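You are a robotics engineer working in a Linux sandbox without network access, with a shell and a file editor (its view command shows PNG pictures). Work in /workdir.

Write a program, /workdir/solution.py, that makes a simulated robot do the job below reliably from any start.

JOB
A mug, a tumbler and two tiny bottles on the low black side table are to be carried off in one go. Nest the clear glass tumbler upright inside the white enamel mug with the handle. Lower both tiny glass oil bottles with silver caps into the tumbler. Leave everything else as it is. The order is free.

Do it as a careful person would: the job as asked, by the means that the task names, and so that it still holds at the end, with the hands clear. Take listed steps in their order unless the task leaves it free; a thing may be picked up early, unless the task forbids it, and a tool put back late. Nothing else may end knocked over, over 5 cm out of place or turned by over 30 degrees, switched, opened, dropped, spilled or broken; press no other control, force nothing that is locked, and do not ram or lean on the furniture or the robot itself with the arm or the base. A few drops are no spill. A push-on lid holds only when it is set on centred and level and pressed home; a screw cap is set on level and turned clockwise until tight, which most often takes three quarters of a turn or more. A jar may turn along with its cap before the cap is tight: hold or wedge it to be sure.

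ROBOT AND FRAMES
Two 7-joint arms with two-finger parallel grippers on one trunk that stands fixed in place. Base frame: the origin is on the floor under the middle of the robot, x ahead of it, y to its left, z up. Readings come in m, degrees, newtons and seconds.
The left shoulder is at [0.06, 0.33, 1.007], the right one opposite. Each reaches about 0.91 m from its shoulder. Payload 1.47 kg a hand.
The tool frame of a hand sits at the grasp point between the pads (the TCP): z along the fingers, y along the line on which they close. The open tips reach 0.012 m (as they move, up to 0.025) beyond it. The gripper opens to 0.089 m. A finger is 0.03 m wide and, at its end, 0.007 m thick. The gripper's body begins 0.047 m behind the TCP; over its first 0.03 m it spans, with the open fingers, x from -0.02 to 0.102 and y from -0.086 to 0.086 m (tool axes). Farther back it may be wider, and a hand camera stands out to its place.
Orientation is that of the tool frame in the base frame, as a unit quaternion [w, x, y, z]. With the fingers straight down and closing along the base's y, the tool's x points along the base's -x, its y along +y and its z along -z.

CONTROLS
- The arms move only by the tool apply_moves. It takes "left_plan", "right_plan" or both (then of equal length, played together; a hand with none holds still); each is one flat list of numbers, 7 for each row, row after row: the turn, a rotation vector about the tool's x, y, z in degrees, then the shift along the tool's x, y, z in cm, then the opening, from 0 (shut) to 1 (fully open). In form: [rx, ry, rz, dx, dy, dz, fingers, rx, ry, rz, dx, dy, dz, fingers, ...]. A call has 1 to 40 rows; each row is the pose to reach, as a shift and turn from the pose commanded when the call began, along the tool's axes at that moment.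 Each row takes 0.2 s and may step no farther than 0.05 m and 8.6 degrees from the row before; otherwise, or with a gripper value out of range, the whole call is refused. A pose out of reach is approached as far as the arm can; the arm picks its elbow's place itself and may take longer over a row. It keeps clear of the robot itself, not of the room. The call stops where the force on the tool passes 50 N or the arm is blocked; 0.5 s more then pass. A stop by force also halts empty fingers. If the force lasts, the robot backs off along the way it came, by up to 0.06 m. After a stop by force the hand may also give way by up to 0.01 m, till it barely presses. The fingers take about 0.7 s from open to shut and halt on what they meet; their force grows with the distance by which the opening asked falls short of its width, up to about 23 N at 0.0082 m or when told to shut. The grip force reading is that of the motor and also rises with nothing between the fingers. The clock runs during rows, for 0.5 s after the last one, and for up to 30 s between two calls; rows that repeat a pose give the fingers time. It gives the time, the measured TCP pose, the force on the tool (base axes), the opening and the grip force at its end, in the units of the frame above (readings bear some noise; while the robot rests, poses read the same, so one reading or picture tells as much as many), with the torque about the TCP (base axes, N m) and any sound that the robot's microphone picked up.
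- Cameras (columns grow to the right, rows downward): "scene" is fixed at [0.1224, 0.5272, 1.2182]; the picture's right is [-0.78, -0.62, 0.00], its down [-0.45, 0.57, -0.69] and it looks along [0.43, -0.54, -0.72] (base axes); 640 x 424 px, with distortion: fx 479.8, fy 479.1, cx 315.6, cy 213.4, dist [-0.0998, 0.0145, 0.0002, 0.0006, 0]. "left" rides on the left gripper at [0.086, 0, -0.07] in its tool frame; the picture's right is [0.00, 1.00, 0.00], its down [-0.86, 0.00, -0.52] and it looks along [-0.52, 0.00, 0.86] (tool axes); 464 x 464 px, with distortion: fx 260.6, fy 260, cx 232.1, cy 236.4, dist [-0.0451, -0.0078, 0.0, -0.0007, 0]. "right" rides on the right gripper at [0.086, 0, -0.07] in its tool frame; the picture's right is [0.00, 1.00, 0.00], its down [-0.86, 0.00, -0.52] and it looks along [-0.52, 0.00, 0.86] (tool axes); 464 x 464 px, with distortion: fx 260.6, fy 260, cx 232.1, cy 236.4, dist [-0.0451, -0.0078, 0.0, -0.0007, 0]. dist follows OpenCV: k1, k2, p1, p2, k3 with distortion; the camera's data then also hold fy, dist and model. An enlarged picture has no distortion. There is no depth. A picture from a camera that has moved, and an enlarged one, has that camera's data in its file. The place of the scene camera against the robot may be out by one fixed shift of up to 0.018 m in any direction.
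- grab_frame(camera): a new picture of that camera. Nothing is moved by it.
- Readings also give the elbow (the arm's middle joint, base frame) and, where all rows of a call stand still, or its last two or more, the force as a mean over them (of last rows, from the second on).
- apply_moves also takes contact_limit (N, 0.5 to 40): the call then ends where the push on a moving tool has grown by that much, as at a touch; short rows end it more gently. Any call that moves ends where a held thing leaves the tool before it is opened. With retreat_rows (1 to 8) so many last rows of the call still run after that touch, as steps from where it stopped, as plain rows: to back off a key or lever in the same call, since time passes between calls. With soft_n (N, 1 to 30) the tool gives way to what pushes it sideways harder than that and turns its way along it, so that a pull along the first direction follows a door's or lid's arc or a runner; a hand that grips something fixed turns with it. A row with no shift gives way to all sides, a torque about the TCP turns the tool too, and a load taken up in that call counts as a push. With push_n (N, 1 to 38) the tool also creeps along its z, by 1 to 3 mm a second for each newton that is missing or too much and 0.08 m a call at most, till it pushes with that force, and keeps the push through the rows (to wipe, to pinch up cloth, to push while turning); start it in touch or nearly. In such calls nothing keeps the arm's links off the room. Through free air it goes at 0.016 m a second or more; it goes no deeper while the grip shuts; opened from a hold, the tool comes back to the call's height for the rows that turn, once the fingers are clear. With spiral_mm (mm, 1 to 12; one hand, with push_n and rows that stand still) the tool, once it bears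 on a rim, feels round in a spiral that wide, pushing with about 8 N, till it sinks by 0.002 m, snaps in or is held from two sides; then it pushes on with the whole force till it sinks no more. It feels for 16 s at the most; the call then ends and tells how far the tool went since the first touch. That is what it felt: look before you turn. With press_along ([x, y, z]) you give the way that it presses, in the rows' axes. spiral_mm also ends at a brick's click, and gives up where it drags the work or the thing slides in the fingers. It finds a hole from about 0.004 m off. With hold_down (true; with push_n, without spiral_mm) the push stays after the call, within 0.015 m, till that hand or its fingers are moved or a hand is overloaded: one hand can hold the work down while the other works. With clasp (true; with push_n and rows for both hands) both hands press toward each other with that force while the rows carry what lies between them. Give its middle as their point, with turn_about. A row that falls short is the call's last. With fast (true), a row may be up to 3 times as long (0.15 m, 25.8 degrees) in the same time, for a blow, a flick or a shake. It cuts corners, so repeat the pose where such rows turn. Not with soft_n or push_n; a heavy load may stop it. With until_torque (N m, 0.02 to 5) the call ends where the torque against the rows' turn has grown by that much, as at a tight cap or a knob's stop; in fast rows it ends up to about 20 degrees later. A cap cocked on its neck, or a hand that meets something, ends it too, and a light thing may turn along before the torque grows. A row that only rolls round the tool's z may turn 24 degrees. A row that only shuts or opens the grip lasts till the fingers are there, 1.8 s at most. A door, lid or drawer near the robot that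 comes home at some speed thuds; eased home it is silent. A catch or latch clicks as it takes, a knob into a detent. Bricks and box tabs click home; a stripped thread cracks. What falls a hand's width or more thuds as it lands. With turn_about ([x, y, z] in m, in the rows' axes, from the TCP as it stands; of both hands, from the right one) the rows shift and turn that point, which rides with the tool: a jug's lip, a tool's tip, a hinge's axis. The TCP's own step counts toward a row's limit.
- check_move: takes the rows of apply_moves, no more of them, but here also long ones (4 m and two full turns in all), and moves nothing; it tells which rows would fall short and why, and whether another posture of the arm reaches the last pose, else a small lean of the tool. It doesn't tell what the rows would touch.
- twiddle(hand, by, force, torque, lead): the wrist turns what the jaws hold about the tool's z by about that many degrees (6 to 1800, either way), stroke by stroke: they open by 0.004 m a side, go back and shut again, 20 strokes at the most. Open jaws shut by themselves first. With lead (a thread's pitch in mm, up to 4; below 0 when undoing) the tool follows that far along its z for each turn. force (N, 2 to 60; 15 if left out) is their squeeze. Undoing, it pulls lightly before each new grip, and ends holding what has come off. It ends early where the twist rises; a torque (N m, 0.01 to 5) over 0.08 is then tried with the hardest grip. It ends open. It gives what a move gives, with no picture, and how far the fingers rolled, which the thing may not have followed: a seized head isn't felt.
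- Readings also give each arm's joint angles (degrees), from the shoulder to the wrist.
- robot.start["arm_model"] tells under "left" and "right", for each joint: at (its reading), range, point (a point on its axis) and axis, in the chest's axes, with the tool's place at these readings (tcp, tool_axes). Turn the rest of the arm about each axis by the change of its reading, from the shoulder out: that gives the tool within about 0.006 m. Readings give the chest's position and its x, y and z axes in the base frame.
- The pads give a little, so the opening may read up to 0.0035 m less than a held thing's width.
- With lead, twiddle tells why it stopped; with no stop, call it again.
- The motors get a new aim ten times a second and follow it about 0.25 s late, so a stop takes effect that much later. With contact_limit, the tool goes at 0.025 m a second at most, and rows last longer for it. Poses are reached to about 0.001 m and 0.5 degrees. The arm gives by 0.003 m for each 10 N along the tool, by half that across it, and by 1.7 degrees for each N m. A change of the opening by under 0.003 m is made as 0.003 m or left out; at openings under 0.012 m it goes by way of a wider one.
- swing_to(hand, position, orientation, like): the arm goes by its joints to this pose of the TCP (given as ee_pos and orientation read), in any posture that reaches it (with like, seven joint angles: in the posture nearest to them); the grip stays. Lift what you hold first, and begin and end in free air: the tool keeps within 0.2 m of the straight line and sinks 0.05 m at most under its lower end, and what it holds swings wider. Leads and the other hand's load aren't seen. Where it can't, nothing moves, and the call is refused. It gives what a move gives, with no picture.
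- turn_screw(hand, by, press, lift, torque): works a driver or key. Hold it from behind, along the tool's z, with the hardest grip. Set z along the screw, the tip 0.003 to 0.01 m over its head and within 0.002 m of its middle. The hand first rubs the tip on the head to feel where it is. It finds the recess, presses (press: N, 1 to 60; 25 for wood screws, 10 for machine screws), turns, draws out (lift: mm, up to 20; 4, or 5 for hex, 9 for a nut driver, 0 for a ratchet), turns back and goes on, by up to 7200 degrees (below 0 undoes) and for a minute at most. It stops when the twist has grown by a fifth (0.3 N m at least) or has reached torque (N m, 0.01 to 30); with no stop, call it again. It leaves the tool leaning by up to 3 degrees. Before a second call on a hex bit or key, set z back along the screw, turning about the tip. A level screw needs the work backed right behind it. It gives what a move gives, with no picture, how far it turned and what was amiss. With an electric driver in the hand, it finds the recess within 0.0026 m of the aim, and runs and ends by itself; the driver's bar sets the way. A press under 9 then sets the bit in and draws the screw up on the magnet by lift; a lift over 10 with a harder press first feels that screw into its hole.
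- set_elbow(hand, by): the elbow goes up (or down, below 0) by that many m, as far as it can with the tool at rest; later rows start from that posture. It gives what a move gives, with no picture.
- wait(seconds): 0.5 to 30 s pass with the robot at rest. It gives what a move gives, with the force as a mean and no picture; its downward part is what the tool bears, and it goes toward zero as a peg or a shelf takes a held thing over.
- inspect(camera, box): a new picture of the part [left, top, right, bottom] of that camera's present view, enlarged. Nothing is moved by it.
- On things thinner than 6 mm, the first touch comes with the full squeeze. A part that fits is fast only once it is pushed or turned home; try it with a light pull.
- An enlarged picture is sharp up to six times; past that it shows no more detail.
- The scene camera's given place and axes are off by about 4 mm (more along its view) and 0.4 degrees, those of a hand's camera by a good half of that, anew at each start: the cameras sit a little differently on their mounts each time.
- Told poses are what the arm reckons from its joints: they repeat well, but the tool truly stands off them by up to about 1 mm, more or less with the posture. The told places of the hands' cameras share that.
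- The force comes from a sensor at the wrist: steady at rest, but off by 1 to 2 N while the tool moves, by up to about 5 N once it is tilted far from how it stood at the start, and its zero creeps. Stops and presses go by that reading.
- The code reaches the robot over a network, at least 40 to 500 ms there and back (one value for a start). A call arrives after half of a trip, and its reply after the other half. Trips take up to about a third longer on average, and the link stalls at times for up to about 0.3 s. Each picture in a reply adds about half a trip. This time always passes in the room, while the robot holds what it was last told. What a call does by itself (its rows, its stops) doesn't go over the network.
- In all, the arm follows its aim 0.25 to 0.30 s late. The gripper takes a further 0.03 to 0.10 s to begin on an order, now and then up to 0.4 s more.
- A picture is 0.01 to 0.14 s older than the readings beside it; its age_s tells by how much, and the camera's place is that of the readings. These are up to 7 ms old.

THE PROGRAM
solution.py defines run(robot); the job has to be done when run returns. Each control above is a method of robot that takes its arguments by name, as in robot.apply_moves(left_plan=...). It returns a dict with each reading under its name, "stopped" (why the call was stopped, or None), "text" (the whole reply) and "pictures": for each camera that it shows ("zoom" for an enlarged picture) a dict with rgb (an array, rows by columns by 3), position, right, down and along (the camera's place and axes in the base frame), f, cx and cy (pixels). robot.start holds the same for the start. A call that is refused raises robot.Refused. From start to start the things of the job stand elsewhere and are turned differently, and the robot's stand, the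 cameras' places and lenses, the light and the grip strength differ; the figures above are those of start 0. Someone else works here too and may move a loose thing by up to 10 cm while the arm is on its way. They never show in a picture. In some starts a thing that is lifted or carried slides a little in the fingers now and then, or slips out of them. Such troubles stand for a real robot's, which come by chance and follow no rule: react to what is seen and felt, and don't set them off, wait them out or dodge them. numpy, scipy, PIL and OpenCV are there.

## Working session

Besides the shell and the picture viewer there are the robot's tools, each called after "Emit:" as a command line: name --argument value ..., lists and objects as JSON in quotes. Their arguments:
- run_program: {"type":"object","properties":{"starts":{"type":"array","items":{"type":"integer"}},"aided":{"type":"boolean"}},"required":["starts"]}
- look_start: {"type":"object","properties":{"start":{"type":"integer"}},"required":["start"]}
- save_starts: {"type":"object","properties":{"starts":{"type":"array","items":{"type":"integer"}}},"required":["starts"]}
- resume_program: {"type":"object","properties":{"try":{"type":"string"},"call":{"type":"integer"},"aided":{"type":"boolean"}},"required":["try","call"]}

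Start 0 reads:
clock: 0.0
left_ee_pos: [0.356, 0.1633, 0.7956]
left_orientation: [0.0, 0.0, 1.0, 0.0]
left_contact_force: [0.0, 0.0, 0.0]
left_torque: [0.0, 0.0, 0.0]
left_opening: 0.0888
left_grip_force: 0.1
left_joint angles: [35.6, -4.7, -6.4, 155.3, -1.1, 29.3, -149.8]
left_elbow: [0.0858, 0.3179, 1.3031]
right_ee_pos: [0.5652, -0.1239, 0.8174]
right_orientation: [-0.001, 0.001, 1.0, 0.001]
right_contact_force: [0.0, 0.0, 0.0]
right_torque: [0.0, 0.0, 0.0]
right_opening: 0.0888
right_grip_force: 0.1
right_joint angles: [-10.4, 30.4, 36.2, 108.7, -23.4, 48.5, -142.1]
right_elbow: [0.2469, -0.333, 1.2382]
chest position: [-0.0002, 0.0, 1.0069]
chest axes: [[1.0, 0.0, 0.0], [0.0, 1.0, 0.0], [0.0, 0.0, 1.0]]
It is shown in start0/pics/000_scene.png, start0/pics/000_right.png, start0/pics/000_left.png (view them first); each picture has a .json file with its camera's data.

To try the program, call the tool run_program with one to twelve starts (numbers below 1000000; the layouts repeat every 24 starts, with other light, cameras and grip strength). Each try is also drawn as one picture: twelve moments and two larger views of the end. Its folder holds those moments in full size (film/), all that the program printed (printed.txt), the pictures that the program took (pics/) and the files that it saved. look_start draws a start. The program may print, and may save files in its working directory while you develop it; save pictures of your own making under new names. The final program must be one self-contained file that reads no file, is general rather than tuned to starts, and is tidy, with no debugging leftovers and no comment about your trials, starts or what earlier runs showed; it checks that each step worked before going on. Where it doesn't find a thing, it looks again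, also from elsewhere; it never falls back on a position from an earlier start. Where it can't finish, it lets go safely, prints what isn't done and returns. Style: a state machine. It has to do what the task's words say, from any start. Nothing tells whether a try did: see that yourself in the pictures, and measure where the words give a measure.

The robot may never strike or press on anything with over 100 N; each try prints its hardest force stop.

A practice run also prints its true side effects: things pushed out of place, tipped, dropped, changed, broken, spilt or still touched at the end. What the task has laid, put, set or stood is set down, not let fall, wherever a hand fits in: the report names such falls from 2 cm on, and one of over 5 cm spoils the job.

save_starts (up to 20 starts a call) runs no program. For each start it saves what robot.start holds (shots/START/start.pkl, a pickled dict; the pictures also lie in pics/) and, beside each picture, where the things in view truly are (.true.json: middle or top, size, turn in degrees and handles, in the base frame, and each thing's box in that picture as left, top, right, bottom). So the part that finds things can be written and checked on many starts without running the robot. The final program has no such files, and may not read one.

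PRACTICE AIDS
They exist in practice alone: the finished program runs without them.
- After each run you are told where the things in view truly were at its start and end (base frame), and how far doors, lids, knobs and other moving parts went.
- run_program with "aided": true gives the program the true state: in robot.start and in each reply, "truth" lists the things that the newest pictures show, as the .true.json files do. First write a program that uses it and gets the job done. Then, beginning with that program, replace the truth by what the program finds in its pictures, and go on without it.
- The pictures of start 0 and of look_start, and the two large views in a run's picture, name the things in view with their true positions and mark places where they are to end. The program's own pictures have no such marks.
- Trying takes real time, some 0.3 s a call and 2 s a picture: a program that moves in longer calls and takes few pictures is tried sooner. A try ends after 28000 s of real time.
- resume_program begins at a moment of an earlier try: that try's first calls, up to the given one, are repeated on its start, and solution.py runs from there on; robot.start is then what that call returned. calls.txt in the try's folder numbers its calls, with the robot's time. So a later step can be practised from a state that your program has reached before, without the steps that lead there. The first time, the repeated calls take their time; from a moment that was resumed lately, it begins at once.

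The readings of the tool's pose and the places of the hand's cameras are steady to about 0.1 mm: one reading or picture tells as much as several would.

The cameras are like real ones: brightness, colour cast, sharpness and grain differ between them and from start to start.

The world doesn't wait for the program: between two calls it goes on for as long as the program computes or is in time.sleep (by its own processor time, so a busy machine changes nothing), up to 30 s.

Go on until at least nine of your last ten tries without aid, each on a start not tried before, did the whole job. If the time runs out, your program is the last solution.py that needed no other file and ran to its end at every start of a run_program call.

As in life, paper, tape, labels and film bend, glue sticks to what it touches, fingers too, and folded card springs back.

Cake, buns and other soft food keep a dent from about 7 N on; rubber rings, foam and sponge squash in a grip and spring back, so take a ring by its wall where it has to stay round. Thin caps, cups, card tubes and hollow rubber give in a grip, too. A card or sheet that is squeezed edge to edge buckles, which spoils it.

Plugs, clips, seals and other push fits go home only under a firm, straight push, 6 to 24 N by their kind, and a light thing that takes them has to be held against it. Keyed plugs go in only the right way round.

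```bash
cd /workdir; ls -laR . | head -50; cat start0/pics/*.json; nproc; python3 -c "import sys; print(sys.version)"; pip list 2>/dev/null
```

```text
.:
total 16
drwxr-xr-x  4 agent agent 4096 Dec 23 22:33 .
drwxr-xr-x 22 root  root  4096 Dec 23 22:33 ..
drwxr-xr-x  2 agent agent 4096 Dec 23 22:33 pics
drwxr-xr-x  3 agent agent 4096 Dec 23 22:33 start0

./pics:
total 8
drwxr-xr-x 2 agent agent 4096 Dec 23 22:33 .
drwxr-xr-x 4 agent agent 4096 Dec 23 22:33 ..

./start0:
total 12
drwxr-xr-x 3 agent agent 4096 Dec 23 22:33 .
drwxr-xr-x 4 agent agent 4096 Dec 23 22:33 ..
drwxr-xr-x 2 agent agent 4096 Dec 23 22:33 pics

./start0/pics:
total 968
drwxr-xr-x 2 agent agent   4096 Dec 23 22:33 .
drwxr-xr-x 3 agent agent   4096 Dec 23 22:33 ..
-rw-r--r-- 1 agent agent    273 Jan  1  1970 000_left.json
-rw-r--r-- 1 agent agent 318147 Jan  1  1970 000_left.png
-rw-r--r-- 1 agent agent    271 Jan  1  1970 000_right.json
-rw-r--r-- 1 agent agent 276429 Jan  1  1970 000_right.png
-rw-r--r-- 1 agent agent    276 Jan  1  1970 000_scene.json
-rw-r--r-- 1 agent agent 368852 Jan  1  1970 000_scene.png
{"position": [0.2702, 0.1626, 0.8651], "right": [0.0016, 1.0, -0.0001], "down": [0.8556, -0.0013, 0.5176], "along": [0.5176, -0.001, -0.8556], "f": 260.6, "cx": 232.1, "cy": 236.4, "fy": 260.0, "dist": [-0.0451, -0.0078, 0.0, -0.0007, 0], "model": "radial", "age_s": 0.097}{"position": [0.4791, -0.1242, 0.8881], "right": [0.0028, 1.0, 0.0001], "down": [0.8559, -0.0025, 0.517], "along": [0.517, -0.0013, -0.8559], "f": 260.6, "cx": 232.1, "cy": 236.4, "fy": 260.0, "dist": [-0.0451, -0.0078, 0.0, -0.0007, 0], "model": "radial", "age_s": 0.11}{"position": [0.1224, 0.5272, 1.2182], "right": [-0.7818, -0.6236, 0.0], "down": [-0.4507, 0.5651, -0.691], "along": [0.4309, -0.5402, -0.7229], "f": 479.8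, "cx": 315.6, "cy": 213.4, "fy": 479.1, "dist": [-0.0998, 0.0145, 0.0002, 0.0006, 0], "model": "radial", "age_s": 0.085}2
3.13.15 (main, Aug  5 2026, 12:25:43) [GCC 15.3.0]
```

View /workdir/start0/pics/000_scene.png

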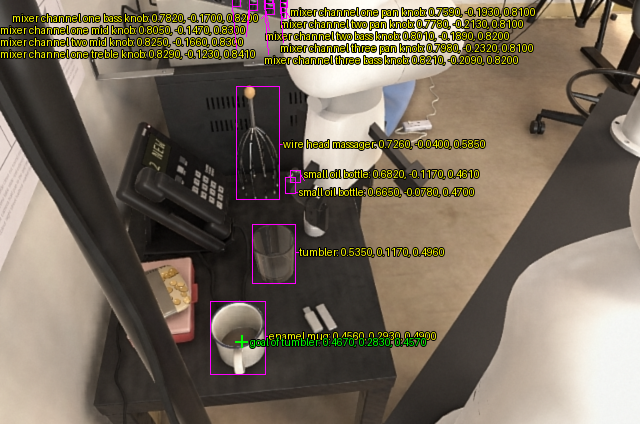

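View /workdir/start0/pics/000_right.png

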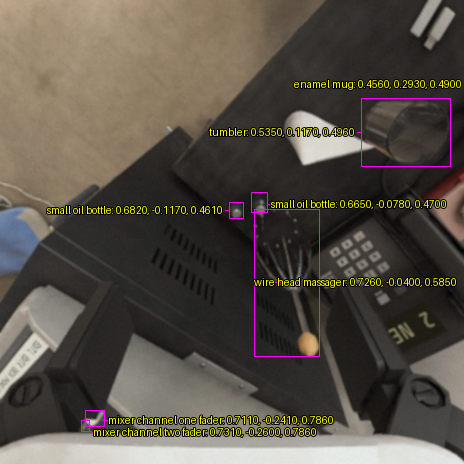

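View /workdir/start0/pics/000_left.png

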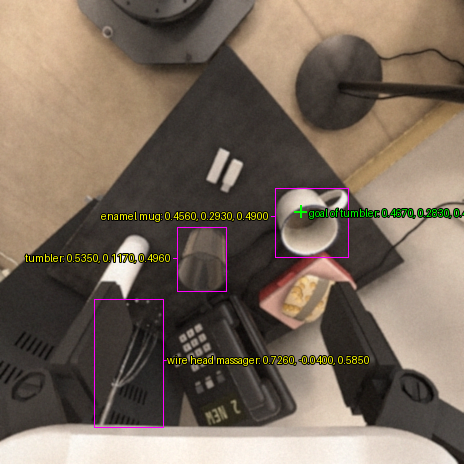

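Emit:
save_starts --starts '[0,1,2,3,4,5,6,7,8,9,10,11,12,13,14,15,16,17,18,19]'

```text
shots/0: start.pkl, pics/000_scene.true.json, pics/000_right.true.json, pics/000_left.true.json
shots/1: start.pkl, pics/000_scene.true.json, pics/000_right.true.json, pics/000_left.true.json
shots/2: start.pkl, pics/000_scene.true.json, pics/000_right.true.json, pics/000_left.true.json
shots/3: start.pkl, pics/000_scene.true.json, pics/000_right.true.json, pics/000_left.true.json
shots/4: start.pkl, pics/000_scene.true.json, pics/000_right.true.json, pics/000_left.true.json
shots/5: start.pkl, pics/000_scene.true.json, pics/000_right.true.json, pics/000_left.true.json
shots/6: start.pkl, pics/000_scene.true.json, pics/000_right.true.json, pics/000_left.true.json
shots/7: start.pkl, pics/000_scene.true.json, pics/000_right.true.json, pics/000_left.true.json
shots/8: start.pkl, pics/000_scene.true.json, pics/000_right.true.json, pics/000_left.true.json
shots/9: start.pkl, pics/000_scene.true.json, pics/000_right.true.json, pics/000_left.true.json
shots/10: start.pkl, pics/000_scene.true.json, pics/000_right.true.json, pics/000_left.true.json
shots/11: start.pkl, pics/000_scene.true.json, pics/000_right.true.json, pics/000_left.true.json
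shots/12: start.pkl, pics/000_scene.true.json, pics/000_right.true.json, pics/000_left.true.json
shots/13: start.pkl, pics/000_scene.true.json, pics/000_right.true.json, pics/000_left.true.json
shots/14: start.pkl, pics/000_scene.true.json, pics/000_right.true.json, pics/000_left.true.json
shots/15: start.pkl, pics/000_scene.true.json, pics/000_right.true.json, pics/000_left.true.json
shots/16: start.pkl, pics/000_scene.true.json, pics/000_right.true.json, pics/000_left.true.json
shots/17: start.pkl, pics/000_scene.true.json, pics/000_right.true.json, pics/000_left.true.json
shots/18: start.pkl, pics/000_scene.true.json, pics/000_right.true.json, pics/000_left.true.json
shots/19: start.pkl, pics/000_scene.true.json, pics/000_right.true.json, pics/000_left.true.json
```

Emit:
save_starts --starts '[20,21,22,23,24,25,26,27]'

```text
shots/20: start.pkl, pics/000_scene.true.json, pics/000_right.true.json, pics/000_left.true.json
shots/21: start.pkl, pics/000_scene.true.json, pics/000_right.true.json, pics/000_left.true.json
shots/22: start.pkl, pics/000_scene.true.json, pics/000_right.true.json, pics/000_left.true.json
shots/23: start.pkl, pics/000_scene.true.json, pics/000_right.true.json, pics/000_left.true.json
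shots/24: start.pkl, pics/000_scene.true.json, pics/000_right.true.json, pics/000_left.true.json
shots/25: start.pkl, pics/000_scene.true.json, pics/000_right.true.json, pics/000_left.true.json
shots/26: start.pkl, pics/000_scene.true.json, pics/000_right.true.json, pics/000_left.true.json
shots/27: start.pkl, pics/000_scene.true.json, pics/000_right.true.json, pics/000_left.true.json
```

```bash
cd /workdir; ls . shots shots/0 shots/0/pics; cat shots/0/pics/000_scene.true.json; echo; python3 -c "
import pickle
d=pickle.load(open('shots/0/start.pkl','rb'))
for k,v in d.items():
    if k=='pictures':
        for c,p in v.items(): print(c,{a:(b.shape if a=='rgb' else b) for a,b in p.items()})
    else: print(k,v)
"; python3 -c "import cv2,scipy,numpy,PIL;print(cv2.__version__,scipy.__version__,numpy.__version__,PIL.__version__)"; python3 -c "import torch"; python3 -c "import sklearn"; python3 -c "import matplotlib"; which gcc g++ cc; free -g
```

```text
.:
pics
shots
start0

shots:
0
1
10
11
12
13
14
15
16
17
18
19
2
20
21
22
23
24
25
26
27
3
4
5
6
7
8
9

shots/0:
pics
start.pkl

shots/0/pics:
000_left.json
000_left.png
000_left.true.json
000_right.json
000_right.png
000_right.true.json
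000_scene.json
000_scene.png
000_scene.true.json
{"time_s": 0.0, "things": [{"name": "tumbler", "centre": [0.535, 0.117, 0.496], "size": [0.08, 0.078, 0.092], "yaw": 36.0, "tilt": 0, "foot_top_z": [0.45, 0.542], "box": [252, 224, 295, 283]}, {"name": "enamel mug", "centre": [0.456, 0.293, 0.49], "size": [0.118, 0.086, 0.08], "yaw": 135.0, "tilt": 0, "foot_top_z": [0.45, 0.53], "handles": [[0.416, 0.334, 0.501]], "box": [210, 301, 265, 374]}, {"name": "small oil bottle", "centre": [0.682, -0.117, 0.461], "size": [0.024, 0.024, 0.022], "yaw": -135.0, "tilt": 0, "foot_top_z": [0.45, 0.472], "box": [290, 170, 300, 182]}, {"name": "small oil bottle", "centre": [0.665, -0.078, 0.47], "size": [0.024, 0.024, 0.04], "yaw": -135.0, "tilt": 0, "foot_top_z": [0.45, 0.49], "box": [285, 177, 295, 193]}, {"name": "mixer channel one fader", "centre": [0.711, -0.241, 0.786], "handles": [[0.711, -0.241, 0.787]], "moves": "slides", "axis": [0.67, 0.67, 0.3], "now": 0.045, "shut_open": [0.0, 0.06]}, {"name": "mixer channel one pan knob", "centre": [0.759, -0.193, 0.81], "handles": [[0.758, -0.193, 0.811]], "moves": "turns", "axis": [0.21, 0.21, -0.95], "pivot": [0.76, -0.191, 0.801], "now": -0.0, "shut_open": [-135.0, 135.0], "box": [281, 7, 286, 18]}, {"name": "mixer channel two fader", "centre": [0.731, -0.26, 0.786], "handles": [[0.731, -0.26, 0.787]], "moves": "slides", "axis": [0.67, 0.67, 0.3], "now": 0.045, "shut_open": [0.0, 0.06]}, {"name": "mixer channel one bass knob", "centre": [0.782, -0.17, 0.82], "handles": [[0.782, -0.17, 0.821]], "moves": "turns", "axis": [0.21, 0.21, -0.95], "pivot": [0.784, -0.168, 0.812], "now": -0.0, "shut_open": [-135.0, 135.0], "box": [265, 3, 274, 14]}, {"name": "mixer channel two pan knob", "centre": [0.778, -0.213, 0.81], "handles": [[0.778, -0.213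, 0.811]], "moves": "turns", "axis": [0.21, 0.21, -0.95], "pivot": [0.78, -0.211, 0.801], "now": -0.0, "shut_open": [-135.0, 135.0], "box": [280, 2, 286, 12]}, {"name": "mixer channel one mid knob", "centre": [0.805, -0.147, 0.83], "handles": [[0.805, -0.147, 0.832]], "moves": "turns", "axis": [0.21, 0.21, -0.95], "pivot": [0.807, -0.145, 0.822], "now": -0.0, "shut_open": [-135.0, 135.0], "box": [249, -1, 257, 10]}, {"name": "mixer channel two bass knob", "centre": [0.801, -0.189, 0.82], "handles": [[0.801, -0.19, 0.821]], "moves": "turns", "axis": [0.21, 0.21, -0.95], "pivot": [0.803, -0.187, 0.812], "now": -0.0, "shut_open": [-135.0, 135.0], "box": [265, -2, 273, 8]}, {"name": "mixer channel three pan knob", "centre": [0.798, -0.232, 0.81], "handles": [[0.797, -0.232, 0.811]], "moves": "turns", "axis": [0.21, 0.21, -0.95], "pivot": [0.799, -0.23, 0.801], "now": -0.0, "shut_open": [-135.0, 135.0], "box": [280, -2, 287, 7]}, {"name": "wire head massager", "centre": [0.726, -0.04, 0.585], "size": [0.094, 0.09, 0.27], "yaw": -135.0, "tilt": 0, "foot_top_z": [0.45, 0.72], "box": [236, 86, 279, 199]}, {"name": "mixer channel two mid knob", "centre": [0.825, -0.166, 0.83], "handles": [[0.824, -0.166, 0.832]], "moves": "turns", "axis": [0.21, 0.21, -0.95], "pivot": [0.827, -0.164, 0.822], "now": -0.0, "shut_open": [-135.0, 135.0], "box": [249, -5, 257, 4]}, {"name": "mixer channel one treble knob", "centre": [0.829, -0.123, 0.841], "handles": [[0.828, -0.124, 0.842]], "moves": "turns", "axis": [0.21, 0.21, -0.95], "pivot": [0.83, -0.121, 0.832], "now": -0.0, "shut_open": [-135.0, 135.0], "box": [232, -4, 240, 6]}, {"name": "mixer channel three bass knob", "centre": [0.821, -0.209, 0.82], "handles": [[0.821, -0.209, 0.821]], "moves": "turns", "axis": [0.21, 0.21, -0.95], "pivot":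 [0.823, -0.207, 0.812], "now": -0.0, "shut_open": [-135.0, 135.0], "box": [264, -6, 272, 3]}]}
stopped None
text clock: 0.0
left_ee_pos: [0.356, 0.1633, 0.7956]
left_orientation: [0.0, 0.0, 1.0, 0.0]
left_contact_force: [0.0, 0.0, 0.0]
left_torque: [0.0, 0.0, 0.0]
left_opening: 0.0888
left_grip_force: 0.1
left_joint angles: [35.6, -4.7, -6.4, 155.3, -1.1, 29.3, -149.8]
left_elbow: [0.0858, 0.3179, 1.3031]
right_ee_pos: [0.5652, -0.1239, 0.8174]
right_orientation: [-0.001, 0.001, 1.0, 0.001]
right_contact_force: [0.0, 0.0, 0.0]
right_torque: [0.0, 0.0, 0.0]
right_opening: 0.0888
right_grip_force: 0.1
right_joint angles: [-10.4, 30.4, 36.2, 108.7, -23.4, 48.5, -142.1]
right_elbow: [0.2469, -0.333, 1.2382]
chest position: [-0.0002, 0.0, 1.0069]
chest axes: [[1.0, 0.0, 0.0], [0.0, 1.0, 0.0], [0.0, 0.0, 1.0]]
clock 0.0
left_ee_pos [0.356, 0.1633, 0.7956]
left_orientation [0.0, 0.0, 1.0, 0.0]
left_contact_force [0.0, 0.0, 0.0]
left_torque [0.0, 0.0, 0.0]
left_opening 0.0888
left_grip_force 0.1
left_joint angles [35.6, -4.7, -6.4, 155.3, -1.1, 29.3, -149.8]
left_elbow [0.0858, 0.3179, 1.3031]
right_ee_pos [0.5652, -0.1239, 0.8174]
right_orientation [-0.001, 0.001, 1.0, 0.001]
right_contact_force [0.0, 0.0, 0.0]
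right_torque [0.0, 0.0, 0.0]
right_opening 0.0888
right_grip_force 0.1
right_joint angles [-10.4, 30.4, 36.2, 108.7, -23.4, 48.5, -142.1]
right_elbow [0.2469, -0.333, 1.2382]
chest position [-0.0002, 0.0, 1.0069]
chest axes [[1.0, 0.0, 0.0], [0.0, 1.0, 0.0], [0.0, 0.0, 1.0]]
scene {'position': array([0.1224, 0.5272, 1.2182]), 'right': array([-0.7818, -0.6236,  0.    ]), 'down': array([-0.4507,  0.5651, -0.691 ]), 'along': array([ 0.4309, -0.5402, -0.7229]), 'f': 479.8, 'cx': 315.6, 'cy': 213.4, 'fy': 479.1, 'dist': array([-0.0998,  0.0145,  0.0002,  0.0006,  0.    ]), 'model': 'radial', 'age_s': 0.085, 'rgb': (424, 640, 3)}
right {'position': array([ 0.4791, -0.1242,  0.8881]), 'right': array([2.8e-03, 1.0e+00, 1.0e-04]), 'down': array([ 0.8559, -0.0025,  0.517 ]), 'along': array([ 0.517 , -0.0013, -0.8559]), 'f': 260.6, 'cx': 232.1, 'cy': 236.4, 'fy': 260.0, 'dist': array([-0.0451, -0.0078,  0.    , -0.0007,  0.    ]), 'model': 'radial', 'age_s': 0.11, 'rgb': (464, 464, 3)}
left {'position': array([0.2702, 0.1626, 0.8651]), 'right': array([ 1.6e-03,  1.0e+00, -1.0e-04]), 'down': array([ 0.8556, -0.0013,  0.5176]), 'along': array([ 0.5176, -0.001 , -0.8556]), 'f': 260.6, 'cx': 232.1, 'cy': 236.4, 'fy': 260.0, 'dist': array([-0.0451, -0.0078,  0.    , -0.0007,  0.    ]), 'model': 'radial', 'age_s': 0.097, 'rgb': (464, 464, 3)}
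arm_model {'left': {'at': [35.6, -4.65, -6.4, 155.35, -1.08, 29.32, -149.82], 'range': [[-175.0, 175.0], [-116.0, 118.0], [-175.0, 175.0], [-3.0, 181.0], [-175.0, 175.0], [-95.0, 178.0], [-175.0, 175.0]], 'point': [[0.06, 0.33, 0.0], [0.06, 0.33, 0.0], [0.0407, 0.3438, 0.292], [0.0864, 0.3183, 0.2963], [0.2904, 0.2015, 0.0354], [0.2904, 0.2015, 0.0354], [0.356, 0.1634, -0.0616]], 'axis': [[0.0, 0.0, -1.0], [0.5821, 0.8131, 0.0], [0.0659, -0.0472, -0.9967], [0.4882, 0.8727, -0.009], [-0.4229, 0.2456, 0.8723], [0.5024, 0.8646, 0.0002], [0.0005, -0.0005, 1.0]], 'slides': [False, False, False, False, False, False, False], 'tcp': [0.356, 0.1634, -0.2114], 'tool_axes': [[-1.0, -0.0004, 0.0005], [-0.0004, 1.0, 0.0005], [-0.0005, 0.0005, -1.0]]}, 'right': {'at': [-10.43, 30.4, 36.2, 108.7, -23.43, 48.47, -142.07], 'range': [[-175.0, 175.0], [-116.0, 118.0], [-175.0, 175.0], [-3.0, 181.0], [-175.0, 175.0], [-95.0, 178.0], [-175.0, 175.0]], 'point': [[0.06, -0.33, 0.0], [0.06, -0.33, 0.0], [0.2058, -0.3568, 0.2527], [0.2474, -0.333, 0.2313], [0.5057, -0.1707, 0.0572], [0.5057, -0.1707, 0.0572], [0.5655, -0.124, -0.0398]], 'axis': [[0.0, 0.0, 1.0], [0.181, 0.9835, 0.0], [0.4977, -0.0916, 0.8625], [-0.3549, 0.8858, 0.2989], [0.59, 0.4603, -0.6634], [-0.614, 0.7893, 0.0016], [-0.0014, 0.0009, -1.0]], 'slides': [False, False, False, False, False, False, False], 'tcp': [0.5653, -0.1239, -0.1896], 'tool_axes': [[-1.0, 0.001, 0.0014], [0.001, 1.0, 0.0009], [-0.0014, 0.0009, -1.0]]}}
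4.12.0 1.16.1 2.3.5 12.3.0
               total        used        free      shared  buff/cache   available
Mem:               3           0           3           0           0           3
Swap:              0           0           0Traceback (most recent call last):
  File "<string>", line 1, in <module>
    import torch
ModuleNotFoundError: No module named 'torch'
Traceback (most recent call last):
  File "<string>", line 1, in <module>
    import sklearn
ModuleNotFoundError: No module named 'sklearn'
Traceback (most recent call last):
  File "<string>", line 1, in <module>
    import matplotlib
ModuleNotFoundError: No module named 'matplotlib'
which: no gcc in (/usr/local/sbin:/usr/local/bin:/usr/sbin:/usr/bin:/sbin:/bin)
which: no g++ in (/usr/local/sbin:/usr/local/bin:/usr/sbin:/usr/bin:/sbin:/bin)
which: no cc in (/usr/local/sbin:/usr/local/bin:/usr/sbin:/usr/bin:/sbin:/bin)
```

```bash
cd /workdir; mkdir -p dev; cat > dev/tab.py <<'E'
import json,pickle,glob,numpy as np
for s in range(28):
    th={}
    for c in ['scene','left','right']:
        for t in json.load(open(f'shots/{s}/pics/000_{c}.true.json'))['things']:
            if 'mixer' in t['name']: continue
            th.setdefault((t['name'],tuple(t['centre'])),[t,[]])[1].append(c[0] if 'box' in t else '-')
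    d=pickle.load(open(f'shots/{s}/start.pkl','rb'))
    print(s,'L',d['left_ee_pos'],'R',d['right_ee_pos'],'scene',d['pictures']['scene']['position'],'chest',d['chest position'])
    for k,(t,c) in sorted(th.items()):
        print('    ',t['name'],t['centre'],t.get('size'),t.get('yaw'),t.get('foot_top_z'),''.join(c))
E
python3 dev/tab.py
cat > dev/mont.py <<'E'
import cv2,numpy as np,sys
for c in ['scene','left','right']:
  for k in range(0,24,12 if c!='scene' else 12):
    ims=[]
    for s in range(k,k+12):
        im=cv2.imread(f'shots/{s}/pics/000_{c}.png'); cv2.putText(im,str(s),(5,25),0,0.9,(0,255,255),2); ims.append(im)
    n=3 if c=='scene' else 4
    cv2.imwrite(f'dev/m_{c}_{k}.jpg',np.vstack([np.hstack(ims[i:i+n]) for i in range(0,12,n)]),[1,92])
E
python3 dev/mont.py
```

```text
0 L [0.356, 0.1633, 0.7956] R [0.5652, -0.1239, 0.8174] scene [0.1224 0.5272 1.2182] chest [-0.0002, 0.0, 1.0069]
     enamel mug [0.456, 0.293, 0.49] [0.118, 0.086, 0.08] 135.0 [0.45, 0.53] slr
     small oil bottle [0.665, -0.078, 0.47] [0.024, 0.024, 0.04] -135.0 [0.45, 0.49] s-r
     small oil bottle [0.682, -0.117, 0.461] [0.024, 0.024, 0.022] -135.0 [0.45, 0.472] s-r
     tumbler [0.535, 0.117, 0.496] [0.08, 0.078, 0.092] 36.0 [0.45, 0.542] slr
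     wire head massager [0.726, -0.04, 0.585] [0.094, 0.09, 0.27] -135.0 [0.45, 0.72] slr
1 L [0.3722, 0.3935, 0.7842] R [0.5979, 0.0061, 0.829] scene [0.6553 0.2313 1.4333] chest [0.0, 0.0001, 1.007]
     enamel mug [0.421, 0.47, 0.49] [0.118, 0.086, 0.08] 135.0 [0.45, 0.53] sl-
     small oil bottle [0.629, 0.099, 0.47] [0.024, 0.024, 0.04] -135.0 [0.45, 0.49] slr
     small oil bottle [0.647, 0.06, 0.461] [0.024, 0.024, 0.022] -135.0 [0.45, 0.472] slr
     tumbler [0.397, 0.197, 0.496] [0.08, 0.078, 0.092] 56.0 [0.45, 0.542] slr
2 L [0.3537, 0.1673, 0.8343] R [0.5088, -0.1307, 0.8554] scene [ 0.3209 -0.5487  1.1117] chest [-0.0001, -0.0001, 1.007]
     enamel mug [0.456, 0.294, 0.49] [0.118, 0.086, 0.08] 135.0 [0.45, 0.53] slr
     floor lamp [0.276, 0.474, 0.904] [0.326, 0.318, 1.808] -45.0 [0.0, 1.808] sl-
     small oil bottle [0.665, -0.078, 0.47] [0.024, 0.024, 0.04] -135.0 [0.45, 0.49] s-r
     small oil bottle [0.682, -0.117, 0.461] [0.024, 0.024, 0.022] -135.0 [0.45, 0.472] s-r
     tumbler [0.498, 0.102, 0.496] [0.08, 0.078, 0.092] -133.0 [0.45, 0.542] slr
     wire head massager [0.726, -0.04, 0.585] [0.094, 0.09, 0.27] -135.0 [0.45, 0.72] slr
3 L [0.5751, 0.2816, 0.8534] R [0.4393, -0.2434, 0.7835] scene [0.2188 0.4157 1.3016] chest [-0.0001, 0.0001, 1.0069]
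     bag of cashews [0.705, 0.243, 0.503] None None None slr
     desk phone messages key [0.833, 0.073, 0.584] None None None s--
     drive case [0.711, 0.244, 0.464] [0.165, 0.11, 0.029] -42.0 [0.45, 0.479] slr
     drive case lid [0.71, 0.244, 0.485] None None None slr
     enamel mug [0.527, 0.223, 0.49] [0.118, 0.086, 0.08] 135.0 [0.45, 0.53] slr
     floor lamp [0.346, 0.403, 0.904] [0.326, 0.318, 1.808] -45.0 [0.0, 1.808] slr
     hand cream cap [0.613, -0.089, 0.462] [0.046, 0.046, 0.025] -75.0 [0.45, 0.475] slr
     hand cream tube [0.613, -0.089, 0.553] [0.07, 0.048, 0.155] -75.0 [0.476, 0.631] slr
     handset cord [0.653, 0.125, 0.462] None None None slr
     oil bottle cap [0.735, -0.148, 0.495] [0.016, 0.015, 0.01] -135.0 [0.49, 0.5] slr
     phone handset [0.764, 0.108, 0.586] [0.052, 0.207, 0.044] -47.0 [0.495, 0.678] slr
     phone line [0.674, 0.377, 0.446] None None None sl-
     small oil bottle [0.735, -0.148, 0.47] [0.024, 0.024, 0.04] -135.0 [0.45, 0.49] slr
     small oil bottle [0.753, -0.187, 0.461] [0.024, 0.024, 0.022] -135.0 [0.45, 0.472] slr
     tumbler [0.42, 0.013, 0.496] [0.08, 0.078, 0.092] -56.0 [0.45, 0.542] slr
     wire head massager [0.797, -0.111, 0.585] [0.094, 0.09, 0.27] -135.0 [0.45, 0.72] slr
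4 L [0.3553, 0.1651, 0.7733] R [0.5736, -0.2533, 0.7606] scene [ 0.0921 -0.5506  1.0466] chest [-0.0001, 0.0001, 1.0071]
     enamel mug [0.456, 0.294, 0.49] [0.118, 0.086, 0.08] 135.0 [0.45, 0.53] sl-
     small oil bottle [0.665, -0.078, 0.47] [0.024, 0.024, 0.04] -135.0 [0.45, 0.49] s-r
     small oil bottle [0.682, -0.117, 0.461] [0.024, 0.024, 0.022] -135.0 [0.45, 0.472] s-r
     tumbler [0.396, 0.044, 0.496] [0.08, 0.078, 0.092] 147.0 [0.45, 0.542] slr
5 L [0.3339, 0.2039, 0.8381] R [0.5978, -0.1197, 0.7868] scene [0.2147 0.6034 1.2329] chest [0.0, 0.0, 1.0073]
     enamel mug [0.421, 0.329, 0.49] [0.118, 0.086, 0.08] 135.0 [0.45, 0.53] sl-
     small oil bottle [0.629, -0.042, 0.47] [0.024, 0.024, 0.04] -135.0 [0.45, 0.49] s-r
     small oil bottle [0.647, -0.081, 0.461] [0.024, 0.024, 0.022] -135.0 [0.45, 0.472] s-r
     tumbler [0.486, 0.156, 0.496] [0.08, 0.078, 0.092] -80.0 [0.45, 0.542] slr
6 L [0.3942, 0.5056, 0.7562] R [0.5111, 0.006, 0.824] scene [ 0.262  -0.4085  1.1836] chest [-0.0001, 0.0, 1.0071]
     enamel mug [0.385, 0.506, 0.49] [0.118, 0.086, 0.08] 135.0 [0.45, 0.53] sl-
     floor lamp [0.205, 0.686, 0.904] [0.326, 0.318, 1.808] -45.0 [0.0, 1.808] sl-
     small oil bottle [0.594, 0.134, 0.47] [0.024, 0.024, 0.04] -135.0 [0.45, 0.49] slr
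     small oil bottle [0.612, 0.096, 0.461] [0.024, 0.024, 0.022] -135.0 [0.45, 0.472] slr
     tumbler [0.323, 0.255, 0.496] [0.08, 0.078, 0.092] 117.0 [0.45, 0.542] slr
     wire head massager [0.655, 0.172, 0.585] [0.094, 0.09, 0.27] -135.0 [0.45, 0.72] slr
7 L [0.344, 0.1868, 0.7774] R [0.5602, -0.162, 0.779] scene [ 0.3324 -0.575   1.0765] chest [-0.0, 0.0001, 1.0071]
     enamel mug [0.456, 0.293, 0.49] [0.118, 0.086, 0.08] 135.0 [0.45, 0.53] sl-
     small oil bottle [0.665, -0.078, 0.47] [0.024, 0.024, 0.04] -135.0 [0.45, 0.49] s-r
     small oil bottle [0.682, -0.117, 0.461] [0.024, 0.024, 0.022] -135.0 [0.45, 0.472] s-r
     tumbler [0.499, 0.129, 0.496] [0.08, 0.078, 0.092] 137.0 [0.45, 0.542] slr
     wire head massager [0.726, -0.04, 0.585] [0.094, 0.09, 0.27] -135.0 [0.45, 0.72] slr
8 L [0.4308, 0.4262, 0.7961] R [0.5473, -0.114, 0.7867] scene [ 0.3254 -0.4488  1.0927] chest [0.0001, -0.0, 1.0069]
     enamel mug [0.491, 0.4, 0.49] [0.118, 0.086, 0.08] 135.0 [0.45, 0.53] sl-
     floor lamp [0.311, 0.58, 0.904] [0.326, 0.318, 1.808] -45.0 [0.0, 1.808] sl-
     small oil bottle [0.7, 0.028, 0.47] [0.024, 0.024, 0.04] -135.0 [0.45, 0.49] slr
     small oil bottle [0.718, -0.011, 0.461] [0.024, 0.024, 0.022] -135.0 [0.45, 0.472] slr
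     tumbler [0.53, 0.212, 0.496] [0.08, 0.078, 0.092] -31.0 [0.45, 0.542] slr
     wire head massager [0.762, 0.066, 0.585] [0.094, 0.09, 0.27] -135.0 [0.45, 0.72] slr
9 L [0.5826, 0.2669, 0.8384] R [0.6203, -0.2287, 0.8267] scene [ 0.3222 -0.313   1.3582] chest [0.0, 0.0, 1.007]
     enamel mug [0.491, 0.4, 0.49] [0.118, 0.086, 0.08] 135.0 [0.45, 0.53] sl-
     small oil bottle [0.7, 0.028, 0.47] [0.024, 0.024, 0.04] -135.0 [0.45, 0.49] slr
     small oil bottle [0.718, -0.01, 0.461] [0.024, 0.024, 0.022] -135.0 [0.45, 0.472] slr
     tumbler [0.622, -0.015, 0.496] [0.08, 0.078, 0.092] 139.0 [0.45, 0.542] slr
10 L [0.3252, 0.3863, 0.8611] R [0.4619, -0.0302, 0.7997] scene [0.1004 0.7627 1.0947] chest [0.0001, -0.0, 1.0068]
     enamel mug [0.35, 0.4, 0.49] [0.118, 0.086, 0.08] 135.0 [0.45, 0.53] sl-
     floor lamp [0.17, 0.58, 0.904] [0.326, 0.318, 1.808] -45.0 [0.0, 1.808] sl-
     hand cream tube [0.437, 0.088, 0.553] [0.07, 0.048, 0.155] -75.0 [0.476, 0.631] slr
     oil bottle cap [0.559, 0.028, 0.495] [0.016, 0.015, 0.01] -135.0 [0.49, 0.5] slr
     small oil bottle [0.559, 0.028, 0.47] [0.024, 0.024, 0.04] -135.0 [0.45, 0.49] slr
     small oil bottle [0.576, -0.01, 0.461] [0.024, 0.024, 0.022] -135.0 [0.45, 0.472] slr
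     tumbler [0.266, 0.17, 0.496] [0.08, 0.078, 0.092] 121.0 [0.45, 0.542] slr
     wire head massager [0.62, 0.066, 0.585] [0.094, 0.09, 0.27] -135.0 [0.45, 0.72] slr
11 L [0.3505, 0.3021, 0.8498] R [0.6356, -0.0904, 0.8192] scene [ 0.0745 -0.5322  1.119 ] chest [-0.0003, 0.0, 1.0069]
     enamel mug [0.35, 0.4, 0.49] [0.118, 0.086, 0.08] 135.0 [0.45, 0.53] sl-
     small oil bottle [0.559, 0.028, 0.47] [0.024, 0.024, 0.04] -135.0 [0.45, 0.49] slr
     small oil bottle [0.576, -0.011, 0.461] [0.024, 0.024, 0.022] -135.0 [0.45, 0.472] slr
     tumbler [0.288, 0.153, 0.496] [0.08, 0.078, 0.092] -48.0 [0.45, 0.542] sl-
12 L [0.3316, 0.2073, 0.8515] R [0.5036, -0.1371, 0.8178] scene [ 0.1362 -0.8491  1.2248] chest [0.0, 0.0, 1.007]
     enamel mug [0.456, 0.294, 0.49] [0.118, 0.086, 0.08] 135.0 [0.45, 0.53] slr
     floor lamp [0.276, 0.474, 0.904] [0.326, 0.318, 1.808] -45.0 [0.0, 1.808] sl-
     small oil bottle [0.665, -0.078, 0.47] [0.024, 0.024, 0.04] -135.0 [0.45, 0.49] s-r
     small oil bottle [0.682, -0.117, 0.461] [0.024, 0.024, 0.022] -135.0 [0.45, 0.472] s-r
     tumbler [0.495, 0.116, 0.496] [0.08, 0.078, 0.092] -95.0 [0.45, 0.542] slr
13 L [0.3549, 0.1655, 0.8254] R [0.5182, -0.1839, 0.7774] scene [ 0.2238 -0.5606  1.057 ] chest [-0.0001, 0.0001, 1.0071]
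     enamel mug [0.456, 0.294, 0.49] [0.118, 0.086, 0.08] 135.0 [0.45, 0.53] sl-
     floor lamp [0.276, 0.474, 0.904] [0.326, 0.318, 1.808] -45.0 [0.0, 1.808] sl-
     hand cream tube [0.543, -0.018, 0.553] [0.07, 0.048, 0.155] -75.0 [0.476, 0.631] slr
     oil bottle cap [0.665, -0.078, 0.495] [0.016, 0.015, 0.01] -135.0 [0.49, 0.5] s-r
     oil bottle cap [0.682, -0.117, 0.475] [0.016, 0.015, 0.006] -135.0 [0.473, 0.478] s-r
     small oil bottle [0.665, -0.078, 0.47] [0.024, 0.024, 0.04] -135.0 [0.45, 0.49] s-r
     small oil bottle [0.682, -0.117, 0.461] [0.024, 0.024, 0.022] -135.0 [0.45, 0.472] s-r
     tumbler [0.482, 0.084, 0.496] [0.08, 0.078, 0.092] 67.0 [0.45, 0.542] slr
     wire head massager [0.726, -0.04, 0.585] [0.094, 0.09, 0.27] -135.0 [0.45, 0.72] slr
14 L [0.5843, 0.2638, 0.8387] R [0.5719, -0.2326, 0.8207] scene [ 0.3925 -0.6338  1.0702] chest [-0.0, 0.0, 1.0069]
     enamel mug [0.527, 0.223, 0.49] [0.118, 0.086, 0.08] 135.0 [0.45, 0.53] slr
     floor lamp [0.346, 0.403, 0.904] [0.326, 0.318, 1.808] -45.0 [0.0, 1.808] sl-
     small oil bottle [0.735, -0.148, 0.47] [0.024, 0.024, 0.04] -135.0 [0.45, 0.49] slr
     small oil bottle [0.753, -0.187, 0.461] [0.024, 0.024, 0.022] -135.0 [0.45, 0.472] slr
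     tumbler [0.566, 0.018, 0.496] [0.08, 0.078, 0.092] 164.0 [0.45, 0.542] slr
     wire head massager [0.797, -0.111, 0.585] [0.094, 0.09, 0.27] -135.0 [0.45, 0.72] slr
15 L [0.3434, 0.3101, 0.8423] R [0.4951, -0.0175, 0.821] scene [0.0253 0.6652 1.1719] chest [0.0, -0.0, 1.0071]
     enamel mug [0.35, 0.4, 0.49] [0.118, 0.086, 0.08] 135.0 [0.45, 0.53] slr
     hand cream tube [0.437, 0.088, 0.553] [0.07, 0.048, 0.155] -75.0 [0.476, 0.631] slr
     small oil bottle [0.559, 0.028, 0.47] [0.024, 0.024, 0.04] -135.0 [0.45, 0.49] slr
     small oil bottle [0.576, -0.01, 0.461] [0.024, 0.024, 0.022] -135.0 [0.45, 0.472] slr
     tumbler [0.262, 0.181, 0.496] [0.08, 0.078, 0.092] -139.0 [0.45, 0.542] slr
     wire head massager [0.62, 0.066, 0.585] [0.094, 0.09, 0.27] -135.0 [0.45, 0.72] slr
16 L [0.3481, 0.179, 0.8588] R [0.502, -0.1866, 0.7645] scene [0.2357 0.6328 1.1852] chest [-0.0, -0.0, 1.007]
     enamel mug [0.456, 0.294, 0.49] [0.118, 0.086, 0.08] 135.0 [0.45, 0.53] sl-
     hand cream tube [0.543, -0.018, 0.553] [0.07, 0.048, 0.155] -75.0 [0.476, 0.631] slr
     small oil bottle [0.665, -0.078, 0.47] [0.024, 0.024, 0.04] -135.0 [0.45, 0.49] s-r
     small oil bottle [0.682, -0.117, 0.461] [0.024, 0.024, 0.022] -135.0 [0.45, 0.472] s-r
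     tumbler [0.479, 0.069, 0.496] [0.08, 0.078, 0.092] -158.0 [0.45, 0.542] slr
     wire head massager [0.726, -0.04, 0.585] [0.094, 0.09, 0.27] -135.0 [0.45, 0.72] slr
17 L [0.3306, 0.489, 0.8017] R [0.4631, 0.0087, 0.8509] scene [-0.0038  0.5371  1.2666] chest [-0.0002, 0.0001, 1.0069]
     enamel mug [0.385, 0.506, 0.49] [0.118, 0.086, 0.08] 135.0 [0.45, 0.53] sl-
     floor lamp [0.205, 0.686, 0.904] [0.326, 0.318, 1.808] -45.0 [0.0, 1.808] sl-
     small oil bottle [0.594, 0.134, 0.47] [0.024, 0.024, 0.04] -135.0 [0.45, 0.49] slr
     small oil bottle [0.612, 0.096, 0.461] [0.024, 0.024, 0.022] -135.0 [0.45, 0.472] slr
     tumbler [0.428, 0.3, 0.496] [0.08, 0.078, 0.092] -32.0 [0.45, 0.542] slr
18 L [0.3602, 0.2905, 0.8137] R [0.4603, -0.0495, 0.8354] scene [ 0.1277 -0.5419  1.0572] chest [-0.0002, 0.0003, 1.0071]
     enamel mug [0.385, 0.364, 0.49] [0.118, 0.086, 0.08] 135.0 [0.45, 0.53] slr
     small oil bottle [0.594, -0.007, 0.47] [0.024, 0.024, 0.04] -135.0 [0.45, 0.49] slr
     small oil bottle [0.612, -0.046, 0.461] [0.024, 0.024, 0.022] -135.0 [0.45, 0.472] slr
     tumbler [0.323, 0.11, 0.496] [0.08, 0.078, 0.092] 44.0 [0.45, 0.542] slr
19 L [0.4983, 0.3652, 0.7579] R [0.4623, -0.0218, 0.8062] scene [-0.0744  0.6229  1.1212] chest [0.0001, 0.0002, 1.0068]
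     bag of cashews [0.528, 0.42, 0.503] None None None slr
     enamel mug [0.35, 0.4, 0.49] [0.118, 0.086, 0.08] 135.0 [0.45, 0.53] slr
     phone handset [0.587, 0.284, 0.586] [0.052, 0.207, 0.044] -47.0 [0.495, 0.678] slr
     small oil bottle [0.559, 0.028, 0.47] [0.024, 0.024, 0.04] -135.0 [0.45, 0.49] slr
     small oil bottle [0.576, -0.01, 0.461] [0.024, 0.024, 0.022] -135.0 [0.45, 0.472] slr
     tumbler [0.317, 0.129, 0.496] [0.08, 0.078, 0.092] -99.0 [0.45, 0.542] slr
     wire head massager [0.62, 0.066, 0.585] [0.094, 0.09, 0.27] -135.0 [0.45, 0.72] slr
20 L [0.4132, 0.338, 0.7798] R [0.579, 0.0077, 0.8502] scene [-0.0495  0.6878  1.0818] chest [0.0001, -0.0001, 1.0071]
     enamel mug [0.35, 0.4, 0.49] [0.118, 0.086, 0.08] 135.0 [0.45, 0.53] slr
     small oil bottle [0.559, 0.028, 0.47] [0.024, 0.024, 0.04] -135.0 [0.45, 0.49] slr
     small oil bottle [0.576, -0.01, 0.461] [0.024, 0.024, 0.022] -135.0 [0.45, 0.472] slr
     tumbler [0.325, 0.134, 0.496] [0.08, 0.078, 0.092] -115.0 [0.45, 0.542] slr
21 L [0.4142, 0.2061, 0.7531] R [0.5215, -0.1551, 0.7966] scene [0.932  0.0156 1.2911] chest [-0.0002, 0.0, 1.0069]
     enamel mug [0.456, 0.294, 0.49] [0.118, 0.086, 0.08] 135.0 [0.45, 0.53] sl-
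     small oil bottle [0.665, -0.078, 0.47] [0.024, 0.024, 0.04] -135.0 [0.45, 0.49] slr
     small oil bottle [0.682, -0.117, 0.461] [0.024, 0.024, 0.022] -135.0 [0.45, 0.472] slr
     tumbler [0.418, 0.032, 0.496] [0.08, 0.078, 0.092] 175.0 [0.45, 0.542] slr
22 L [0.3533, 0.1675, 0.8024] R [0.4946, -0.1818, 0.8279] scene [0.2614 0.5894 1.2376] chest [0.0001, -0.0001, 1.007]
     enamel mug [0.456, 0.294, 0.49] [0.118, 0.086, 0.08] 135.0 [0.45, 0.53] slr
     floor lamp [0.276, 0.474, 0.904] [0.326, 0.318, 1.808] -45.0 [0.0, 1.808] sl-
     small oil bottle [0.665, -0.078, 0.47] [0.024, 0.024, 0.04] -135.0 [0.45, 0.49] s-r
     small oil bottle [0.682, -0.117, 0.461] [0.024, 0.024, 0.022] -135.0 [0.45, 0.472] s-r
     tumbler [0.481, 0.084, 0.496] [0.08, 0.078, 0.092] 15.0 [0.45, 0.542] slr
23 L [0.3457, 0.1841, 0.7898] R [0.3637, -0.1448, 0.8445] scene [ 0.9561 -0.0445  1.2674] chest [-0.0001, 0.0002, 1.0071]
     cable marker [0.389, 0.142, 0.452] [0.016, 0.055, 0.004] -115.0 [0.45, 0.454] slr
     enamel mug [0.456, 0.294, 0.49] [0.118, 0.086, 0.08] 135.0 [0.45, 0.53] slr
     floor lamp [0.276, 0.474, 0.904] [0.326, 0.318, 1.808] -45.0 [0.0, 1.808] slr
     hand cream tube [0.543, -0.018, 0.553] [0.07, 0.048, 0.155] -75.0 [0.476, 0.631] slr
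     handset cord [0.582, 0.196, 0.462] None None None slr
     memory stick [0.405, 0.163, 0.454] [0.055, 0.018, 0.009] -25.0 [0.45, 0.459] slr
     phone handset [0.693, 0.178, 0.586] [0.052, 0.207, 0.044] -47.0 [0.495, 0.678] slr
     small oil bottle [0.665, -0.078, 0.47] [0.024, 0.024, 0.04] -135.0 [0.45, 0.49] s-r
     small oil bottle [0.682, -0.117, 0.461] [0.024, 0.024, 0.022] -135.0 [0.45, 0.472] --r
     tumbler [0.463, 0.069, 0.496] [0.08, 0.078, 0.092] 61.0 [0.45, 0.542] slr
24 L [0.3331, 0.2066, 0.7616] R [0.5615, -0.205, 0.7544] scene [ 0.1768 -0.5075  1.0951] chest [-0.0002, -0.0001, 1.007]
     enamel mug [0.456, 0.294, 0.49] [0.118, 0.086, 0.08] 135.0 [0.45, 0.53] sl-
     floor lamp [0.276, 0.474, 0.904] [0.326, 0.318, 1.808] -45.0 [0.0, 1.808] sl-
     hand cream tube [0.543, -0.018, 0.553] [0.07, 0.048, 0.155] -75.0 [0.476, 0.631] slr
     memory stick [0.405, 0.163, 0.454] [0.055, 0.018, 0.009] -25.0 [0.45, 0.459] sl-
     oil bottle cap [0.665, -0.078, 0.495] [0.016, 0.015, 0.01] -135.0 [0.49, 0.5] s-r
     oil bottle cap [0.682, -0.117, 0.475] [0.016, 0.015, 0.006] -135.0 [0.473, 0.478] s-r
     small oil bottle [0.665, -0.078, 0.47] [0.024, 0.024, 0.04] -135.0 [0.45, 0.49] s-r
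     small oil bottle [0.682, -0.117, 0.461] [0.024, 0.024, 0.022] -135.0 [0.45, 0.472] s-r
     tumbler [0.535, 0.117, 0.496] [0.08, 0.078, 0.092] 36.0 [0.45, 0.542] slr
     wire head massager [0.726, -0.04, 0.585] [0.094, 0.09, 0.27] -135.0 [0.45, 0.72] slr
25 L [0.3885, 0.4213, 0.7869] R [0.4616, 0.0336, 0.8586] scene [ 0.2635 -0.4422  1.1329] chest [0.0, -0.0001, 1.0068]
     enamel mug [0.421, 0.47, 0.49] [0.118, 0.086, 0.08] 135.0 [0.45, 0.53] slr
     floor lamp [0.24, 0.651, 0.904] [0.326, 0.318, 1.808] -45.0 [0.0, 1.808] slr
     small oil bottle [0.629, 0.099, 0.47] [0.024, 0.024, 0.04] -135.0 [0.45, 0.49] slr
     small oil bottle [0.647, 0.06, 0.461] [0.024, 0.024, 0.022] -135.0 [0.45, 0.472] slr
     tumbler [0.397, 0.197, 0.496] [0.08, 0.078, 0.092] 56.0 [0.45, 0.542] slr
26 L [0.3499, 0.176, 0.8583] R [0.364, -0.144, 0.8536] scene [ 0.9147 -0.0712  1.2942] chest [0.0001, -0.0003, 1.0068]
     cable marker [0.389, 0.142, 0.452] [0.016, 0.055, 0.004] -115.0 [0.45, 0.454] slr
     enamel mug [0.456, 0.294, 0.49] [0.118, 0.086, 0.08] 135.0 [0.45, 0.53] slr
     floor lamp [0.276, 0.474, 0.904] [0.326, 0.318, 1.808] -45.0 [0.0, 1.808] slr
     hand cream tube [0.543, -0.018, 0.553] [0.07, 0.048, 0.155] -75.0 [0.476, 0.631] slr
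     memory stick [0.405, 0.163, 0.454] [0.055, 0.018, 0.009] -25.0 [0.45, 0.459] slr
     small oil bottle [0.665, -0.078, 0.47] [0.024, 0.024, 0.04] -135.0 [0.45, 0.49] s-r
     small oil bottle [0.682, -0.117, 0.461] [0.024, 0.024, 0.022] -135.0 [0.45, 0.472] s-r
     tumbler [0.498, 0.102, 0.496] [0.08, 0.078, 0.092] -133.0 [0.45, 0.542] slr
27 L [0.4428, 0.1346, 0.7577] R [0.5932, -0.2427, 0.8517] scene [ 0.268  -0.6224  1.1218] chest [0.0001, -0.0001, 1.007]
     bag of cashews [0.705, 0.243, 0.503] None None None slr
     cable marker [0.46, 0.071, 0.452] [0.016, 0.055, 0.004] -115.0 [0.45, 0.454] slr
     enamel mug [0.527, 0.223, 0.49] [0.118, 0.086, 0.08] 135.0 [0.45, 0.53] slr
     floor lamp [0.346, 0.403, 0.904] [0.326, 0.318, 1.808] -45.0 [0.0, 1.808] sl-
     hand cream tube [0.613, -0.089, 0.553] [0.07, 0.048, 0.155] -75.0 [0.476, 0.631] slr
     handset cord [0.653, 0.125, 0.462] None None None slr
     memory stick [0.475, 0.093, 0.454] [0.055, 0.018, 0.009] -25.0 [0.45, 0.459] slr
     oil bottle cap [0.735, -0.148, 0.495] [0.016, 0.015, 0.01] -135.0 [0.49, 0.5] slr
     phone handset [0.764, 0.108, 0.586] [0.052, 0.207, 0.044] -47.0 [0.495, 0.678] slr
     small oil bottle [0.735, -0.148, 0.47] [0.024, 0.024, 0.04] -135.0 [0.45, 0.49] slr
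     small oil bottle [0.753, -0.187, 0.461] [0.024, 0.024, 0.022] -135.0 [0.45, 0.472] s-r
     tumbler [0.42, 0.013, 0.496] [0.08, 0.078, 0.092] -56.0 [0.45, 0.542] slr
     wire head massager [0.797, -0.111, 0.585] [0.094, 0.09, 0.27] -135.0 [0.45, 0.72] s-r
```

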